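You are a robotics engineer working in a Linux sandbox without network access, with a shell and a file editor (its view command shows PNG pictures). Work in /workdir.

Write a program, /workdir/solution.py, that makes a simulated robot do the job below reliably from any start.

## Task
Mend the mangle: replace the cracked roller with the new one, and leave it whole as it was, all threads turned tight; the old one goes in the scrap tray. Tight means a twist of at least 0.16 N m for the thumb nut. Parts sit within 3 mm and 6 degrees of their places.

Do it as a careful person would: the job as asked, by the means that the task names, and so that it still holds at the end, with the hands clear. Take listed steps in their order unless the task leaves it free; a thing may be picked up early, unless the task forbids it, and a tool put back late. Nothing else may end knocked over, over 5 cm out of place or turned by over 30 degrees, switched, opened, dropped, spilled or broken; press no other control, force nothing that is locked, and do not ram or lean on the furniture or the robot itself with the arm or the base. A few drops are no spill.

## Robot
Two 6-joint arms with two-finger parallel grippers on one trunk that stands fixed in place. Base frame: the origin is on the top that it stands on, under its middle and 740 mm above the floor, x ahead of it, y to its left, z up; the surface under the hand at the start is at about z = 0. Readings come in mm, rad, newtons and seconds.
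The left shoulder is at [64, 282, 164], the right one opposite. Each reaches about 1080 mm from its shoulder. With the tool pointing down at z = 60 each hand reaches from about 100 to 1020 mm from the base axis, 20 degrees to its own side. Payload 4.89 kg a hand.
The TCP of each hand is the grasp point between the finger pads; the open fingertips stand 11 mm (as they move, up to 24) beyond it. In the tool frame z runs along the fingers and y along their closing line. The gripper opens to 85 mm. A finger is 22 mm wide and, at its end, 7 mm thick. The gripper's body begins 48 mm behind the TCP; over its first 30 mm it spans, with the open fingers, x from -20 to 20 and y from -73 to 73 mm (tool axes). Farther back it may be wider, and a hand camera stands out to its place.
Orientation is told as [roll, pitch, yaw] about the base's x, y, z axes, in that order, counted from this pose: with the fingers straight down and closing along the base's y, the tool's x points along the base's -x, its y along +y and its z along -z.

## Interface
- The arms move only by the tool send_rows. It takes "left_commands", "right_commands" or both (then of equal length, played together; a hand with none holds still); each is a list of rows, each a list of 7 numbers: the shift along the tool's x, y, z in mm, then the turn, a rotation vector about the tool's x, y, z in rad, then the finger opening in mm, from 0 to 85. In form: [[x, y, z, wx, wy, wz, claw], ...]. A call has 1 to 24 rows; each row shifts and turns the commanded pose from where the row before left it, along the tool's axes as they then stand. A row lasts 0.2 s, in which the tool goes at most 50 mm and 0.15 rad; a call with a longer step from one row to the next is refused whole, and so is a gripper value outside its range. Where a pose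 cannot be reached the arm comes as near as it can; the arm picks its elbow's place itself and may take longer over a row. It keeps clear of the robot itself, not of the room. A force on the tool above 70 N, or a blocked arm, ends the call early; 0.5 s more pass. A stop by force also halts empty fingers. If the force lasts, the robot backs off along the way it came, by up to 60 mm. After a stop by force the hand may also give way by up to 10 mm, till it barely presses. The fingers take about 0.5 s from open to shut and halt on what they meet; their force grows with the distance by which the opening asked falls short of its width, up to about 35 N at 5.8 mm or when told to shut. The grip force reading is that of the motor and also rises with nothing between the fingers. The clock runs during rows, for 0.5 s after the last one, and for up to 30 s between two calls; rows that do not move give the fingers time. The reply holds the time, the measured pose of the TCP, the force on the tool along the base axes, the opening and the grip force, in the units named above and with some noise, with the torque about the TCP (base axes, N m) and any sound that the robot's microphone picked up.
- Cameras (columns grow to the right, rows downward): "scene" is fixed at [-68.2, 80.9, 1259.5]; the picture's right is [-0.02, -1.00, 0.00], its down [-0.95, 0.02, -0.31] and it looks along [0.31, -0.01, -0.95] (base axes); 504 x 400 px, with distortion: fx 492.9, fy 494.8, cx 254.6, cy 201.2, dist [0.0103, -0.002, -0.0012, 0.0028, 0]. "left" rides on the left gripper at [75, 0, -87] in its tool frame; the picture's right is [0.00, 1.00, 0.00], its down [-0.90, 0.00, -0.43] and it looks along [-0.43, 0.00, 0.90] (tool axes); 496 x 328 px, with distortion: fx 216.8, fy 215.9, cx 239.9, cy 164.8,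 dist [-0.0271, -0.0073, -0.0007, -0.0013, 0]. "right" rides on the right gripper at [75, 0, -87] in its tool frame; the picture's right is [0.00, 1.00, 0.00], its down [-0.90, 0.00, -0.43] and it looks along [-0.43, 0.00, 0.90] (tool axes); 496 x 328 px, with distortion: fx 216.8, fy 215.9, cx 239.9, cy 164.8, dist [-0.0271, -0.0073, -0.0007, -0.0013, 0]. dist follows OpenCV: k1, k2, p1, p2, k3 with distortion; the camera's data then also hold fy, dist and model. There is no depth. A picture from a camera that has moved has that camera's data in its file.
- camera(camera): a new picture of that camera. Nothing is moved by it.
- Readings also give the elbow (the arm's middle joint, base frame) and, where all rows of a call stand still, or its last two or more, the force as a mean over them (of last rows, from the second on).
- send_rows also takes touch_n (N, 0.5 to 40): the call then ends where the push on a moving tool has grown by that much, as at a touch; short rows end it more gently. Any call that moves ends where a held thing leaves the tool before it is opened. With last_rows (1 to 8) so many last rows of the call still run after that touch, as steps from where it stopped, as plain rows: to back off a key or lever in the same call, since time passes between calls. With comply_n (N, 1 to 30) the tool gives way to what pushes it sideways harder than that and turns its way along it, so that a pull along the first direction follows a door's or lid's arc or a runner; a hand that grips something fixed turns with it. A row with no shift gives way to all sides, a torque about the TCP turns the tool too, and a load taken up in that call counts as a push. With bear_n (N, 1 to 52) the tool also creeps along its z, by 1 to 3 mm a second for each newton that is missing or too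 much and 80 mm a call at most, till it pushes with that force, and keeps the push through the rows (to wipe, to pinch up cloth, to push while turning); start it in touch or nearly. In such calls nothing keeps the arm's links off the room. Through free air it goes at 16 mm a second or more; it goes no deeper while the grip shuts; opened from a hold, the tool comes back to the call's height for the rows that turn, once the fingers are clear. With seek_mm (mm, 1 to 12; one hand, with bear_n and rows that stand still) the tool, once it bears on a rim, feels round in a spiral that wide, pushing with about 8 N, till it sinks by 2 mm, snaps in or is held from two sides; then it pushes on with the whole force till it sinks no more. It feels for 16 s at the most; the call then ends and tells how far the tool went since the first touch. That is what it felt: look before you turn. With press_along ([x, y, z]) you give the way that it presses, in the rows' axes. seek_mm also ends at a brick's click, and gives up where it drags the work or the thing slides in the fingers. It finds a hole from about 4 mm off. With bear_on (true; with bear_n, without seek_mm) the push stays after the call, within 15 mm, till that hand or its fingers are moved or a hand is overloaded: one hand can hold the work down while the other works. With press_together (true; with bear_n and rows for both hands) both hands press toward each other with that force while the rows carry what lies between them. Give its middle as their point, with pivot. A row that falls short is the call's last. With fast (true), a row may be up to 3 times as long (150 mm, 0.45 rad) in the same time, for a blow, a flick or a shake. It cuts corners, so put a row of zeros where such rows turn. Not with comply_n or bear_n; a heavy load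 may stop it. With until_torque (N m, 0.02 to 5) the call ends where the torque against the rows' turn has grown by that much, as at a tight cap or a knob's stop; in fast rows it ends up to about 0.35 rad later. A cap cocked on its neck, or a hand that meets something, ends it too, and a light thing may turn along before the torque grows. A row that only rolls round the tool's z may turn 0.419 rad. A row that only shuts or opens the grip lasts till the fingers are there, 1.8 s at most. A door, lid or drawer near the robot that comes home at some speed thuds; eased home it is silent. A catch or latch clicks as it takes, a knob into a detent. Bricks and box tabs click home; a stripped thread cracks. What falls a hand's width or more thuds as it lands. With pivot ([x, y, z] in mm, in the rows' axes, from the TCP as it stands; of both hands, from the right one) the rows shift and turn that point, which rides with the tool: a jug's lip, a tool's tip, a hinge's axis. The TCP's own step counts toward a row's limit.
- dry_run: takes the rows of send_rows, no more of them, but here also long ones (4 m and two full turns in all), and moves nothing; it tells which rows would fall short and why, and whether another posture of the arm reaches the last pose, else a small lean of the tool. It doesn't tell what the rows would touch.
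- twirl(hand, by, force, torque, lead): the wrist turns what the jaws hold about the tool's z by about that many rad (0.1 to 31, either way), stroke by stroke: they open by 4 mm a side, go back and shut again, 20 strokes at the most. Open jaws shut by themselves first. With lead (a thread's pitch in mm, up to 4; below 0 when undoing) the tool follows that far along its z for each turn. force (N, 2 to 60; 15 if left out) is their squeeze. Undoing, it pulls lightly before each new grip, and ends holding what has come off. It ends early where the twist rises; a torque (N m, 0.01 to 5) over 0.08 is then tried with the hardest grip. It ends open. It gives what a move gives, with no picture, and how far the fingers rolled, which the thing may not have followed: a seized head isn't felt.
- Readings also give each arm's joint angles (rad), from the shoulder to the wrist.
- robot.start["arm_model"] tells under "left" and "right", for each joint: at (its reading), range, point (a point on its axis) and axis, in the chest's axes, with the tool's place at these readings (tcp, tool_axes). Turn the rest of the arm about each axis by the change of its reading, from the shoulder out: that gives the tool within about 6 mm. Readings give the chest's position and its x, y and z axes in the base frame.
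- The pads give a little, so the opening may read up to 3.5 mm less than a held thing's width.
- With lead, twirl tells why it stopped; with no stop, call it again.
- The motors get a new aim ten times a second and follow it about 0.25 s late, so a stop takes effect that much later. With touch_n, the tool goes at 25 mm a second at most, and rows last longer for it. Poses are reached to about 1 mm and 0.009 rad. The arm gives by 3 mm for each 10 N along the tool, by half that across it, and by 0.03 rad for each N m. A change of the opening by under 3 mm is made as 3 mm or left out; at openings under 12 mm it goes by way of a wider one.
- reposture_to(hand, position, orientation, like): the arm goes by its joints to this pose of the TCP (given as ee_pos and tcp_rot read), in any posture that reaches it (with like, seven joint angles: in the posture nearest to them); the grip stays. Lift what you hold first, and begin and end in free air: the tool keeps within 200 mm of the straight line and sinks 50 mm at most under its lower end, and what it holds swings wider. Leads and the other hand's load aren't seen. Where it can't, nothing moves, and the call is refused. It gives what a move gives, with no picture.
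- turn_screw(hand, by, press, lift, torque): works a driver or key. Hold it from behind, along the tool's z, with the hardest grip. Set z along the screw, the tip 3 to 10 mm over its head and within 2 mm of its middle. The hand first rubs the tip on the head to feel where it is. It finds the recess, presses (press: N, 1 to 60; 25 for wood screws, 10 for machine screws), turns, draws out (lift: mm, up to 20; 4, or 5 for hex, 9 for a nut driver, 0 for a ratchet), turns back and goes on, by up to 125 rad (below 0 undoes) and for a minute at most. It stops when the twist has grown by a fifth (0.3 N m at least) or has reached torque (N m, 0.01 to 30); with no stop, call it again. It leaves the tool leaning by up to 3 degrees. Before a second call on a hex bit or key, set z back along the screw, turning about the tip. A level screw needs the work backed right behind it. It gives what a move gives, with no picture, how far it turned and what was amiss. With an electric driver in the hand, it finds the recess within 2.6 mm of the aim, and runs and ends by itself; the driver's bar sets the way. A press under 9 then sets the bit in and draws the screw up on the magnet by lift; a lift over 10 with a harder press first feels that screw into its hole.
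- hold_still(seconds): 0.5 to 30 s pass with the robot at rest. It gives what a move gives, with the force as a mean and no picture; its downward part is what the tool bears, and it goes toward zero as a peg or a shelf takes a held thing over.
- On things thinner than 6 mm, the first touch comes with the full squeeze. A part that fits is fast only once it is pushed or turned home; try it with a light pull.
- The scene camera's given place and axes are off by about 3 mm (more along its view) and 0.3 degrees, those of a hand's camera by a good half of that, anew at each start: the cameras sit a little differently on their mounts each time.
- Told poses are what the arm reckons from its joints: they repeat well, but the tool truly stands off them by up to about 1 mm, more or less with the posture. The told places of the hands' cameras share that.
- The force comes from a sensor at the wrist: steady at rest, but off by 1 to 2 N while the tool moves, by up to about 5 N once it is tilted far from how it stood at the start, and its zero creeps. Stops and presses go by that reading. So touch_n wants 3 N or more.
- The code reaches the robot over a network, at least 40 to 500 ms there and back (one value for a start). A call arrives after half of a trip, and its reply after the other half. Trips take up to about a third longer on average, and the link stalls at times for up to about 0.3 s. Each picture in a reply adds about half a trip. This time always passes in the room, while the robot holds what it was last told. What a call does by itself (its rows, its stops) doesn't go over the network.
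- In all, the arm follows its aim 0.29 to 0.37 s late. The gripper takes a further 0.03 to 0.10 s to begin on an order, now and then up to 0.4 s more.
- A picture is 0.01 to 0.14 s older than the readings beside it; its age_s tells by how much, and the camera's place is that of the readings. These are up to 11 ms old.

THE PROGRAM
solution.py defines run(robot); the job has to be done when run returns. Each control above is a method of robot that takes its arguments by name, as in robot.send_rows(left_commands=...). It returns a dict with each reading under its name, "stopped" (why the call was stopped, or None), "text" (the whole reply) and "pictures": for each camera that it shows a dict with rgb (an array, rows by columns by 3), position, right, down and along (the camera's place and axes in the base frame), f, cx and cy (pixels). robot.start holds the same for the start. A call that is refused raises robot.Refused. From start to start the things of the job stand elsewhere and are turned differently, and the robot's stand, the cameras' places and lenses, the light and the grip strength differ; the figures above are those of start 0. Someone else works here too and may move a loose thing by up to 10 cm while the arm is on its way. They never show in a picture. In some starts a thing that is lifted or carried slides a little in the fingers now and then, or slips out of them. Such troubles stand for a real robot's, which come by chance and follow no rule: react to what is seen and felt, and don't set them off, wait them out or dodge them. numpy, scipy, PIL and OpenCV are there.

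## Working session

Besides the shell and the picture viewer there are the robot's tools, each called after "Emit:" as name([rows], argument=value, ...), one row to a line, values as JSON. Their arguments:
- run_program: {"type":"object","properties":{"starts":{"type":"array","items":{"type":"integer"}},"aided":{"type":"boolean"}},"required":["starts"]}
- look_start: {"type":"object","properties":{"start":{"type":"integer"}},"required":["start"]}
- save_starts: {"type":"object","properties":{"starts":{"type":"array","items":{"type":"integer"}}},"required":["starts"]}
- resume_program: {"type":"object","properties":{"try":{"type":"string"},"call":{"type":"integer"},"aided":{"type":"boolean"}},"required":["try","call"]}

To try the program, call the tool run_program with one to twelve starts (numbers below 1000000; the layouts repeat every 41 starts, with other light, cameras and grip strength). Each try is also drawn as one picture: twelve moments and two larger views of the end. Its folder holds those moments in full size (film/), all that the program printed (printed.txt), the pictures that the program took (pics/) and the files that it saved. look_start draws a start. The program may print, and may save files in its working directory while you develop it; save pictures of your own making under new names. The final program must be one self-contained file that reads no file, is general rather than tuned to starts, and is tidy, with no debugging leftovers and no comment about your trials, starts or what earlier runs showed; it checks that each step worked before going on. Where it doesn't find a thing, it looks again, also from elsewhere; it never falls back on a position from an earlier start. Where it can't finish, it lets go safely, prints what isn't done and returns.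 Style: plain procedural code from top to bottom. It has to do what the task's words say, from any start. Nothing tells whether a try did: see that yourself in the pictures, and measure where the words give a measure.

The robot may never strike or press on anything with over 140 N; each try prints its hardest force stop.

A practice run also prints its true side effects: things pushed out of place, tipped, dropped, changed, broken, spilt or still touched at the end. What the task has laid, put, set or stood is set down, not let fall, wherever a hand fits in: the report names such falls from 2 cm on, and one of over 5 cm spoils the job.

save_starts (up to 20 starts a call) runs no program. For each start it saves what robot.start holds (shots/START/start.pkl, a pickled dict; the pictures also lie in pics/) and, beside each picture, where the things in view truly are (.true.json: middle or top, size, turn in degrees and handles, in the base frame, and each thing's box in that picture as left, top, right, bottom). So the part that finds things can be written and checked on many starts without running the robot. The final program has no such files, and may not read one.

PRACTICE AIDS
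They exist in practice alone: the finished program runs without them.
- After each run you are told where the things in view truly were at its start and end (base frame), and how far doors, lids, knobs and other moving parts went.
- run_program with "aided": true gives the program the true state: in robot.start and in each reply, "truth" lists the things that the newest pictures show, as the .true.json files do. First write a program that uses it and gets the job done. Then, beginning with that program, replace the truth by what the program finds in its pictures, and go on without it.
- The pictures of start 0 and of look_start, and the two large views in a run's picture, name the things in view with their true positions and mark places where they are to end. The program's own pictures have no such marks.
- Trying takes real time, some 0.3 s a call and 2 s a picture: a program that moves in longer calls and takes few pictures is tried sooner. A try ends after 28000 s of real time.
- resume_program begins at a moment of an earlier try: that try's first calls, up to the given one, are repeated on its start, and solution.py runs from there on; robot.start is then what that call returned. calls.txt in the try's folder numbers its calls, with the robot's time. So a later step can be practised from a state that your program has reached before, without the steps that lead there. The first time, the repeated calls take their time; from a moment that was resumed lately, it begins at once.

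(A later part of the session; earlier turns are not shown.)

```bash
cd /workdir; cat solution.py | head -520
```

```text
"""Mends the mangle: takes off the nuts, the yoke and the blocks, swaps the roller and builds it up again."""
import itertools

import cv2
import numpy as np
from scipy.spatial.distance import cdist
from scipy.spatial.transform import Rotation

PI = np.pi
ORIGIN = np.zeros(3)
X, Y, Z = np.eye(3)
HANDS = ('right', 'left')

# The mangle's frame: u across it, v along its rollers, z up from the table. Heights are those of the parts' middles.
ROD_V, BLOCK_V = 137.0, 100.0
ROLLER_Z, BLOCK_Z, YOKE_Z, NUT_Z, LOOSE_NUT_Z = 130.0, 166.0, 201.0, 217.0, 225.0
PLATE_TOP, TRAY_FLOOR = 12.0, 4.0
THREAD_PITCH = 1.25
TIGHT_TWIST, FINAL_TWIST = 0.16, 0.42

ROLL_LIMIT = 3.04
NEAREST_X = -40.0

world = {}


class Stuck(Exception):
    """A step of the job could not be finished."""


class Dropped(Exception):
    """The thing in the hand has slipped out."""


# ---------------------------------------------------------------- geometry

def spin(vector):
    return Rotation.from_rotvec(vector).as_matrix()


def wrap(angle):
    return (angle + PI) % (2 * PI) - PI


def heading(yaw):
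    return np.array([np.cos(yaw), np.sin(yaw), 0.0])


def bearing(vector):
    return np.arctan2(vector[1], vector[0])


def apart(a, b):
    """Distance between two points as seen from above."""
    return np.linalg.norm(a[:2] - b[:2])


def tool_axes(yaw, pitch=0.0, roll=0.0):
    """Tool axes for fingers down and the camera looking along yaw."""
    return Rotation.from_euler('xyz', [roll, pitch, yaw]).as_matrix() @ np.diag([-1.0, 1.0, -1.0])


def on_mangle(u, v, z):
    return world['origin'] + spin(Z * world['yaw']) @ np.array([u, v, z], float)


def box(centre, R, size):
    return np.asarray(centre, float), R, np.asarray(size, float) / 2


def drum_boxes(centre, R, diameter, length):
    """Four boxes that make up a drum along R's z."""
    return [box(centre, R @ spin(Z * eighth * PI / 4), (diameter, 0.42 * diameter, length)) for eighth in range(4)]


def corners(solid):
    centre, R, half = solid
    return centre + (half * np.array(list(np.ndindex(2, 2, 2))) * 2 - half) @ R.T


def stack(boxes):
    return [np.array(column) for column in zip(*boxes)]


def placed(spheres, p, R):
    """Spheres (x, y, z, radius) taken from their own axes to a pose."""
    return np.c_[p + spheres[:, :3] @ R.T, spheres[:, 3]]


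def gap(spheres, stacked):
    """Least distance between any of the spheres and any of the stacked boxes."""
    centres, axes, halves = stacked
    over = np.abs((spheres[:, :3] - centres[:, None]) @ axes) - halves[:, None]
    return (np.linalg.norm(np.maximum(over, 0), axis=2) + np.minimum(over.max(axis=2), 0) - spheres[:, 3]).min()


def spacing(first, second):
    """Least distance between two sets of spheres."""
    return (cdist(first[:, :3], second[:, :3]) - first[:, 3:] - second[:, 3]).min()


def lowest(spheres):
    return (spheres[:, 2] - spheres[:, 3]).min()


# ---------------------------------------------------------------- the robot's shape

def other(hand):
    return HANDS[1 - HANDS.index(hand)]


def ready_pose(hand):
    """High over the table, looking down."""
    return np.array([320.0, 260.0 if hand == 'left' else -260.0, 480.0]), tool_axes(0)


def standby_pose(hand):
    """Raised upright, out of the other arm's way."""
    side = 1 if hand == 'left' else -1
    return np.array([350.0, side * 98.0, 1000.0]), tool_axes(-side * PI / 6, -PI / 2 + 0.1)


def tip_reach(opening):
    """How far the fingertips stand beyond the TCP."""
    return np.sqrt(57.15 ** 2 - (opening / 2 - 4.9) ** 2) - 32.8


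def arm_posture(hand, p, R):
    """Swing, wrist roll, link spheres (ten a link, from the shoulder out) and spare reach; None if out of reach."""
    side = 1.0 if hand == 'right' else -1.0
    shoulder = world['shoulder'][hand]
    wrist = p - 242 * R[:, 2]
    if apart(wrist, shoulder) < 160:
        return None
    swing = bearing(wrist - shoulder) - side * np.arcsin(134 / apart(wrist, shoulder))
    out, inward = heading(swing), side * heading(swing + PI / 2)
    last = side * np.cross(R[:, 2], inward)
    last /= np.linalg.norm(last)
    fore = wrist - 100 * last - 127 * inward
    far, high = (fore - shoulder) @ out, fore[2] - shoulder[2]
    span = np.hypot(far, high)
    if not 150 < span < 816.5:
        return None
    rise = np.arctan2(high, far) + np.arccos((425 ** 2 + span ** 2 - 392 ** 2) / (850 * span))
    elbow = shoulder + 425 * (np.cos(rise) * out + np.sin(rise) * Z)
    roll = np.arctan2(np.cross(R[:, 0], last) @ R[:, 2], -R[:, 0] @ last)
    starts = [shoulder, shoulder + 138 * inward, elbow, elbow, fore - 15 * inward, wrist - 100 * last, wrist]
    ends = [shoulder + 150 * inward, elbow + 138 * inward, elbow + 150 * inward, fore, fore + 127 * inward, wrist,
            p - 115 * R[:, 2]]
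    centres = np.linspace(starts, ends, 10, axis=1).reshape(-1, 3)
    spare = min(apart(wrist, shoulder) - 170, span - 162, 811 - span)
    return swing, roll, np.c_[centres, np.repeat([66, 50, 64, 48, 46, 46, 43], 10)], spare


def hand_spheres(p, R, opening):
    half, tip = opening / 2, tip_reach(opening)
    finger = [(half + 3.5, tip - 4, 4, 7), (half + 5, tip - 13, 6, 5), (half + 7, tip - 25, 8, 3),
              (half + 13, tip - 42, 13, 6), (half / 2 + 34, tip - 60, 16, 4), (48, -75, 20, 0)]
    fingers = [(sx * x, sy * y, z, r) for y, z, r, x in finger for sx in (-1, 1) for sy in (-1, 1)]
    return placed(np.array(fingers + [(0, 0, -84, 38), (45, 0, -118, 22), (82, 0, -102, 28)]), p, R)


def clearance(hand, p, R, jaw, stacked, carried=None, stretch=0.0):
    """The least room round the arm, the hand and the spheres that it carries; far below zero if out of reach.

    With stretch, the arm may go that much nearer the ends of its reach."""
    posture = arm_posture(hand, p, R)
    if posture is None:
        return -100.0
    _, roll, arm, spare = posture
    spare_roll, bare = 100 * (ROLL_LIMIT - abs(roll)) + stretch, hand_spheres(p, R, jaw)
    if min(spare + stretch, spare_roll, lowest(bare) - 0.5) < 0:
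        return -100.0
    tool = bare if carried is None else np.vstack([bare, placed(carried, p, R)])
    return min(gap(tool, stacked), gap(arm, stacked) - 6, lowest(arm) - 10, 7 + spare_roll,
               spacing(np.vstack([arm[40:], bare]), world['feet']) - 15, spacing(tool, world['feet']) + 6,
               spacing(np.vstack([arm[40:], tool]), arm[:20]) - 22,
               spacing(np.vstack([arm, tool]), world['resting'][other(hand)]) - 15)


# ---------------------------------------------------------------- moving

def reading(hand, name):
    return world['reply'][hand + '_' + name]


def measured(hand):
    roll, pitch, yaw = reading(hand, 'tcp_rot')
    return np.array(reading(hand, 'ee_pos'), float), tool_axes(yaw, pitch, roll)


def force(hand):
    return np.array(world['reply'].get(hand + '_mean force', reading(hand, 'wrist_force')), float)


def wrist_roll(hand):
    """The last joint, counted as a turn about the tool's z."""
    return reading(hand, 'joint angles')[6] * (1 if hand == 'right' else -1)


def still_rows(jaw, count=2):
    return [[0, 0, 0, 0, 0, 0, jaw]] * count


def roll_rows(angle, jaw, advance=0.0):
    count = int(abs(angle) / 0.415) + 1
    return [[0, 0, advance / count, 0, 0, angle / count, jaw]] * count


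def send(hand, rows, **options):
    """Play rows and keep track of the commanded pose. Returns whether they ran to their end."""
    for first in range(0, len(rows), 24):
        part = [[float(value) for value in row] for row in rows[first:first + 24]]
        world['reply'] = world['robot'].send_rows(**{hand + '_commands': part}, **options)
        world['jaw'][hand] = part[-1][6]
        p, R = world['aim'][hand]
        for row in part:
            p, R = p + R @ row[:3], R @ spin(row[3:6])
        at, axes = measured(hand)
        astray = np.linalg.norm(at - p) > 12 or Rotation.from_matrix(axes.T @ R).magnitude() > 0.15
        ended = bool(world['reply']['stopped']) or astray
        world['aim'][hand] = (at, axes) if ended or 'bear_n' in options else (p, R)
        if world['load'] and reading(hand, 'opening') < 8:
            raise Dropped
        if ended:
            return False
    return True


def touched():
    """Whether the last call was ended by a touch."""
    return bool(world['reply']['stopped'])


def set_jaw(hand, jaw):
    send(hand, still_rows(jaw))


def path(hand, start, goal, step):
    """Poses along a straight line, turning the way that the last joint's range allows."""
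    (p0, R0), (p1, R1) = start, goal
    first, last = arm_posture(hand, p0, R0), arm_posture(hand, p1, R1)
    turn = wrap(bearing(R1[:, 1]) - bearing(R0[:, 1]))
    if first and last:
        allowed = (last[0] - first[0]) - (last[1] - first[1])
        turn += 2 * PI * np.round((allowed - turn) / (2 * PI))
    lean = Rotation.from_matrix((spin(Z * turn) @ R0).T @ R1).as_rotvec()
    count = int(max(np.linalg.norm(p1 - p0) / step, (abs(turn) + np.linalg.norm(lean)) / 0.148)) + 1
    return [(p0 + t * (p1 - p0), spin(Z * turn * t) @ R0 @ spin(lean * t)) for t in np.linspace(0, 1, count + 1)]


def move(hand, p, R=None, jaw=None, step=45.0, pause=0, **options):
    start = world['aim'][hand]
    jaw = world['jaw'][hand] if jaw is None else jaw
    poses = path(hand, start, (p, start[1] if R is None else R), step)
    rows = [[*(Ra.T @ (pb - pa)), *Rotation.from_matrix(Ra.T @ Rb).as_rotvec(), jaw]
            for (pa, Ra), (pb, Rb) in zip(poses, poses[1:])]
    return send(hand, rows + still_rows(jaw, pause), **options)


def move_exactly(hand, p, R=None, jaw=None, step=25.0, within=0.5):
    """In free air: go to the pose, and take out what the measured pose is still off."""
    R = world['aim'][hand][1] if R is None else R
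    for _ in range(3):
        if not move(hand, p, R, jaw, step, pause=2):
            return False
        at, axes = world['aim'][hand] = measured(hand)
        if np.linalg.norm(at - p) < within and Rotation.from_matrix(axes.T @ R).magnitude() < within / 80:
            break
    return np.linalg.norm(at - p) < 3


# ---------------------------------------------------------------- pictures

# Colours relative to the table's: log(R/G), log(G/B), log(brightness).
COLOURS = {
    'table': [(0.01, 0.02, -0.25), (0, -0.01, 0), (-0.03, -0.06, 0.25), (0.01, 0.03, -0.7)],
    'wood': [(0, 0.13, 0), (-0.02, 0.09, 0.35), (-0.04, 0.05, 0.5), (-0.1, 0.04, 0.6)],
    'brass': [(0, 0.32, 0), (-0.04, 0.24, 0.45), (-0.12, 0.14, 0.8), (0.04, 0.48, -0.3)],
    'orange': [(0.12, 0.28, -0.3), (0.08, 0.18, -0.1), (0.16, 0.38, -0.7), (0.09, 0.17, -0.8)],
    'cream': [(-0.16, -0.12, 0.55), (-0.14, -0.09, 0.1)],
    'glare': [(-0.22, -0.22, 0.85), (-0.22, -0.05, 0.9)],
    'grey': [(-0.17, -0.15, -0.6), (-0.35, -0.45, -0.4), (-0.45, -0.35, 0.2)],
    'black': [(-0.17, -0.15, -1.2), (-0.08, -0.05, -1.4)],
    'green': [(-0.5, 0, -0.55), (-0.38, -0.1, 0.15), (-0.3, 0.05, -0.7)],
    'red': [(0.25, -0.2, -0.1), (0.5, -0.17, -0.5), (0.75, -0.1, -1.2)],
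}


def tints(view):
    red, green, blue = np.moveaxis(np.log(cv2.GaussianBlur(view['rgb'], (0, 0), 0.8) + 6), -1, 0)
    return np.dstack([red - green, green - blue, green])


def commonest(tint, guess):
    """The commonest tint near a guess, deep shadows left aside."""
    lit = tint[tint[..., 2] > guess[2] - 1]
    for _ in range(4):
        close = lit[np.linalg.norm(lit[:, :2] - guess[:2], axis=1) < 0.05]
        guess = np.median(close, axis=0) if len(close) > 200 else guess
    return guess


def colour_shares(view):
    """For each colour class, how far every pixel belongs to it. Overexposed pixels count as glare."""
    tint, scale = tints(view), np.float32([1.3, 1.0, 0.18])
    tint = (tint - commonest(tint, world['tint'][view['hand']])) * scale
    unlike = np.stack([np.min([np.linalg.norm(tint - scale * np.float32(shade), axis=2) for shade in shades], axis=0)
                       for shades in COLOURS.values()])
    unlike[list(COLOURS).index('glare')] *= (view['rgb'][..., :2] < (250, 200)).any(axis=2)
    weight = np.exp((unlike.min(axis=0) - unlike) / 0.015)
    return dict(zip(COLOURS, weight / weight.sum(axis=0)))


def project(view, points):
    local = (points - view['position']) @ view['axes']
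    return local[..., :2] / np.maximum(local[..., 2:], 1.0) * view['focal'] + view['centre']


def sample(image, pixels):
    """The image at these pixels; zero outside it."""
    flat = np.clip(pixels, -9, 2000).reshape(-1, 2).astype(np.float32)
    flat = np.pad(flat, ((0, -len(flat) % 1024), (0, 0))).reshape(-1, 1024, 2)
    values = cv2.remap(image, flat, None, cv2.INTER_LINEAR).reshape(-1, *image.shape[2:])
    return values[:pixels.size // 2].reshape(pixels.shape[:-1] + image.shape[2:])


def fill_hull(image, view, points, value):
    if ((points - view['position']) @ view['axes'][:, 2]).min() > 5:
        hull = cv2.convexHull(np.clip(project(view, points), -4000, 4000).round().astype(np.int32))
        cv2.fillConvexPoly(image, hull, value)


def make_view(picture, hand, tool, opening):
    """A picture without distortion, with its camera's pose and a mask of what the fingers leave free."""
    matrix = np.array([[picture['f'], 0, picture['cx']], [0, picture['fy'], picture['cy']], [0, 0, 1]])
    rgb = cv2.undistort(picture['rgb'].astype(np.float32), matrix, np.array(picture['dist'], float))
    (p, R), (position, axes) = tool, world['mount'][hand]
    view = {'hand': hand, 'rgb': rgb, 'position': p + R @ position, 'axes': R @ axes,
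            'focal': np.diag(matrix)[:2], 'centre': matrix[:2, 2] - 0.5}
    mixed = rgb @ np.float32([[0.33, 1.2, 0], [0.34, -1.2, 1.2], [0.33, 0, -1.2]])
    view['mixed'] = cv2.GaussianBlur(mixed, (0, 0), 0.6)
    free = cv2.erode((rgb.max(axis=2) > 0).astype(np.float32), np.ones((7, 7)), borderValue=0)
    half, tip = opening / 2, tip_reach(opening)
    finger = [(12, half + 0.5, tip + 1), (12, half + 8, tip + 1), (12, half + 17, tip - 14), (12, half + 0.5, tip - 38)]
    links = [(20, half, tip - 39), (17, half + 31, tip - 42), (20, 10, -62), (17, half / 2 + 52, -68), (20, 12, -85)]
    for piece in (finger, links, [(13, 0, -47), (13, 38, -47), (38, 0, -70), (38, 38, -70)]):
        for side in (-1, 1):
            points = np.array([(sign * x, side * y, z) for x, y, z in piece for sign in (-1, 1)])
            fill_hull(free, view, p + points @ R.T, 0)
    view['free'] = free
    return view


# ---------------------------------------------------------------- fitting outlines

def line(start, end, pitch=3.0):
    """Points along a straight edge, each with the edge's direction."""
    start, end = np.array(start, float), np.array(end, float)
    length = np.linalg.norm(end - start)
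    count = int(min(length / pitch, 45)) + 1
    steps = (np.arange(count)[:, None] + 0.5) / count
    return np.hstack([start + steps * (end - start), np.tile((end - start) / length, (count, 1))])


def ring(centre, axis, radius):
    """Points round a circular edge, each with the edge's direction."""
    first, second = np.roll(axis, 1), np.roll(axis, 2)
    angles = np.linspace(0, 2 * PI, int(12 + 2 * radius), endpoint=False)[:, None]
    return np.hstack([centre + radius * (np.cos(angles) * first + np.sin(angles) * second),
                      np.cos(angles) * second - np.sin(angles) * first])


def shape(bricks=(), drums=(), marks=()):
    """A model made of bricks (centre, size), drums (centre, axis, radius, length) and further edges."""
    edges, hulls = list(marks), []
    for centre, size in bricks:
        centre, half = np.array(centre, float), np.array(size) / 2
        for axis in np.eye(3):
            for first, second in ((1, 1), (1, -1), (-1, 1), (-1, -1)):
                middle = centre + half * (first * np.roll(axis, 1) + second * np.roll(axis, 2))
                edges.append(line(middle - half * axis, middle + half * axis))
        normals = np.vstack([np.eye(3), -np.eye(3)])
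        hulls.append((normals, normals @ centre + np.tile(half, 2) - 0.3))
    for centre, axis, radius, length in drums:
        edges += [ring(centre + end * axis * length / 2, axis, radius) for end in (-1, 1)]
        normals = np.vstack([axis, -axis, ring(0, axis, 1.0)[:, :3]])
        reach = np.r_[[length / 2 - 0.3] * 2, np.full(len(normals) - 2, 0.965 * radius)]
        hulls.append((normals, normals @ centre + reach))
    boxes = list(bricks) + [(centre, np.where(axis, length, 2 * radius)) for centre, axis, radius, length in drums]
    return {'edges': np.vstack(edges), 'hulls': hulls, 'drums': drums, 'boxes': boxes}


def seen_edges(model, eye):
    """The model's edge points, with their directions, that can be seen from eye (in its own axes)."""
    edges = [model['edges']]
    for centre, axis, radius, length in model['drums']:
        toward = eye - centre - axis * ((eye - centre) @ axis)
        near = radius / max(np.linalg.norm(toward), 1e-6)
        if near < 0.9:
            for side in (-1, 1):
                limb = centre + near * (near * toward + side * np.sqrt(1 - near ** 2) * np.cross(axis, toward))
                edges.append(line(limb - axis * length / 2, limb + axis * length / 2))
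    edges = np.vstack(edges)
    for normals, offsets in model['hulls']:
        rate = (eye - edges[:, :3]) @ normals.T
        cross = (offsets - edges[:, :3] @ normals.T) / np.where(np.abs(rate) < 1e-9, 1e-9, rate)
        enter, leave = np.where(rate < 0, cross, 0).max(axis=1), np.where(rate >= 0, cross, 1).min(axis=1)
        edges = edges[np.maximum(enter, 0) >= leave]
    return edges


def match_edges(view, model, pose, reach):
    """For each seen edge point: the Jacobian, the way to the nearest step in the picture, and how clear that is."""
    p, R = pose
    edges = seen_edges(model, (view['position'] - p) @ R)
    pixels = project(view, p + edges[:, :3] @ R.T)
    keep = sample(view['free'], pixels) > 0.9
    edges, pixels = edges[keep], pixels[keep]
    if len(edges) == 0:
        return np.zeros((0, 6)), np.zeros(0), np.zeros(0)
    points = edges[:, :3]
    moved = [project(view, p + (points + 0.01 * step) @ R.T) - pixels
             for step in [edges[:, 3:], X, Y, Z, *(np.cross(axis, points) / 100 for axis in np.eye(3))]]
    along = moved[0] / np.maximum(np.linalg.norm(moved[0], axis=1, keepdims=True), 1e-9)
    across = along[:, ::-1] * [-1, 1]
    jacobian = np.stack([(step * across).sum(axis=1) for step in moved[1:]], axis=1) * np.repeat([100, 10000], 3)
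    ways = np.arange(-reach - 1, reach + 1.01, 0.5)
    grid = pixels[:, None] + ways[:, None] * across[:, None]
    profile = sum(sample(view['mixed'], grid + shift * along[:, None]) for shift in (-1.2, 0, 1.2)) / 3
    slope = np.linalg.norm(profile[:, 2:] - profile[:, :-2], axis=2)
    clear = slope / (0.06 * profile[:, 1:-1, 0] + 4)
    clear = clear ** 2 / (1 + clear ** 2) * (sample(view['free'], grid[:, 1:-1]) > 0.9)
    peaks = (slope[:, 1:-1] >= slope[:, :-2]) & (slope[:, 1:-1] > slope[:, 2:])
    merit = peaks * clear[:, 1:-1] * np.exp(-0.5 * (ways[2:-2] / (0.7 * reach)) ** 2)
    rows, best = np.arange(len(points)), merit.argmax(axis=1)
    before, peak, after = (slope[rows, best + step] for step in range(3))
    way = ways[2:-2][best] + 0.25 * np.clip((after - before) / np.maximum(2 * peak - before - after, 1e-6), -1, 1)
    return jacobian, way, clear[rows, best + 1] * peaks[rows, best]


def fit_pose(views, model, pose, slack, reaches=(5, 5, 4, 3, 2, 2, 2)):
    """Pull a model's outline onto the pictures' edges. slack is the doubt in mm and rad, in the model's axes.

    Returns the pose and the share of the outline that found an edge."""
    p, R = pose
    total, stiffness, share = np.zeros(6), np.diag(1 / np.maximum(slack, 1e-5) ** 2), 0.0
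    for reach in reaches:
        jacobian, way, clear = (np.concatenate(column) for column in
                                zip(*[match_edges(view, model, (p, R), reach) for view in views]))
        if len(way) < 20:
            return pose, 0.0
        step = np.zeros(6)
        for tolerance in reach * np.array([1.0, 0.5, 0.3, 0.25]):
            weight = clear ** 2 / (1 + ((way - jacobian @ step) / tolerance) ** 2) ** 2 * min(1, 150 / len(way))
            step = np.linalg.solve(jacobian.T @ (weight[:, None] * jacobian) + stiffness,
                                   jacobian.T @ (weight * way) - stiffness @ total)
        p, R, total = p + R @ step[:3], R @ spin(step[3:]), total + step
        share = np.mean(clear * np.exp(-0.5 * ((way - jacobian @ step) / 0.7) ** 2))
    return (p, R), share


# ---------------------------------------------------------------- the things

# The robot's own mast and its foot, and the place of a camera on its hand.
MAST = [((0, 0, 40), np.eye(3), (96, 96, 80)), ((-28, 0, 92), np.eye(3), (212, 62, 32)),
        ((-108, 0, 560), spin(-0.18 * Y), (60, 60, 920))]
CAMERA_MOUNT = np.array([75.0, 0.0, -87.0]), Rotation.from_euler('xyz', [-25.49, 0, 90], degrees=True).as_matrix()

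# Straight pieces of the open gripper's outline, as its own camera sees them (tool axes, one side).
GRIPPER_OUTLINE = [((10.99, 47.98, 7.92), (11.08, 43.3, 7.49)), ((6.68, 42.0, 9.6), (-6.53, 41.84, 9.02)),
                   ((-9.26, 41.97, 5.54), (-9.48, 42.05, -22.33)), ((11.69, 12.89, -49.16), (11.36, 7.51, -48.98)),
                   ((11.35, 5.84, -49.48), (11.37, 1.0, -50.8)), ((7.59, 55.67, -2.13), (7.69, 55.65, -19.66)),
                   ((11.84, 43.65, 3.94), (11.93, 43.6, -23.62))]

# Each part in its own axes, from its middle: x is the way that lies along the rollers, z is up.
NUT = shape(drums=[(2 * Z, Z, 14.8, 12), (-6 * Z, Z, 8.5, 4)], marks=[ring(end * 8 * Z, Z, 3.9) for end in (-1, 1)])
NUT_DISC, NUT_BOSS = (shape(drums=[drum]) for drum in NUT['drums'])
BLOCK = shape(bricks=[((-10.4, 0, -3), (2.8, 31.5, 48)), ((10.4, 0, -3), (2.8, 31.5, 48)), ((0, 0, -3), (18, 18, 48))],
              drums=[(24.3 * Z, Z, 7.5, 6.6)])
YOKE = shape(bricks=[(ORIGIN, (304, 32, 16))],
             marks=[ring(side * ROD_V * X + end * 8 * Z, Z, 4.75) for side in (-1, 1) for end in (-1, 1)])
ROLLER = shape(drums=[(ORIGIN, X, 21, 168), (ORIGIN, X, 8.4, 229)])
TRAY = shape(bricks=[(side * 138 * X, (4, 115, 30)) for side in (-1, 1)]
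             + [(side * 55.5 * Y, (280, 4, 30)) for side in (-1, 1)])
CRADLE = shape(bricks=[(-9 * Z, (140, 60, 8)), (-60 * X, (20, 60, 26)), (60 * X, (20, 60, 26))])


def calibrate(hand, picture):
    """Correct the camera's place on the hand by the outline of the open fingers in its picture."""
    position, axes = world['mount'][hand]
    view = make_view(picture, hand, (ORIGIN, np.eye(3)), 85)
    view['free'][:-3] = 1
    model = shape(marks=[line(np.multiply(a, (1, side, 1)) - position, np.multiply(b, (1, side, 1)) - position, 1.5)
                         for a, b in GRIPPER_OUTLINE for side in (-1, 1)])
    starts = [ORIGIN] + [sign * 2.5 * axes[:, i] for sign in (-1, 1) for i in range(3)]
    slack = np.array([2, 2, 2, 0.0015, 0.0015, 0.0015])
    (p, R), share = max((fit_pose([view], model, (position + start, np.eye(3)), slack, (8, 6, 4, 3, 2, 2))
                         for start in starts), key=lambda result: result[1])
    if share > 0.6:
        world['mount'][hand] = R.T @ (position - p) + position, R.T @ axes


# ---------------------------------------------------------------- searching pictures

UPRIGHT, ON_END, ON_SIDE, UPSIDE_DOWN = np.eye(3), spin(Y * PI / 2), spin(X * PI / 2), spin(X * PI)

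# size: the box that holds it, coloured: the part of that box that shows its colours; rests: the ways it may lie;
# turns: how many headings are tried; share: how much of its outline must be seen to believe it;
# grip: the TCP's height over its middle; free: the lift that takes it clear of its seat;
# bias: how far its outline, seen between the fingers, stands off its true place (tool axes).
KINDS = {
    'nut': dict(model=NUT, size=(29, 29, 16), colours=('brass', 'orange', 'glare'), turns=12, share=0.42,
                rests=(UPRIGHT, UPSIDE_DOWN, ON_SIDE), grip=18.5, free=22, bias=(0.6, 0, -0.5)),
    'block': dict(model=BLOCK, size=(24, 32, 54), colours=('orange', 'brass', 'black'), turns=24, share=0.36,
                  rests=(UPRIGHT, UPSIDE_DOWN, ON_END, ON_SIDE), grip=24.5, free=35, bias=(1.0, 0, 0.3)),
    'yoke': dict(model=YOKE, size=(304, 32, 16), colours=('wood', 'brass', 'glare'), turns=45, share=0.5,
                 rests=(UPRIGHT, ON_SIDE), grip=17.5, free=46, bias=(0, 0, 1.8)),
    'old roller': dict(model=ROLLER, size=(229, 42, 42), coloured=(168, 42, 42), colours=('orange', 'brass'),
                       turns=21, share=0.35, rests=(UPRIGHT,), grip=8, free=55, bias=ORIGIN),
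```

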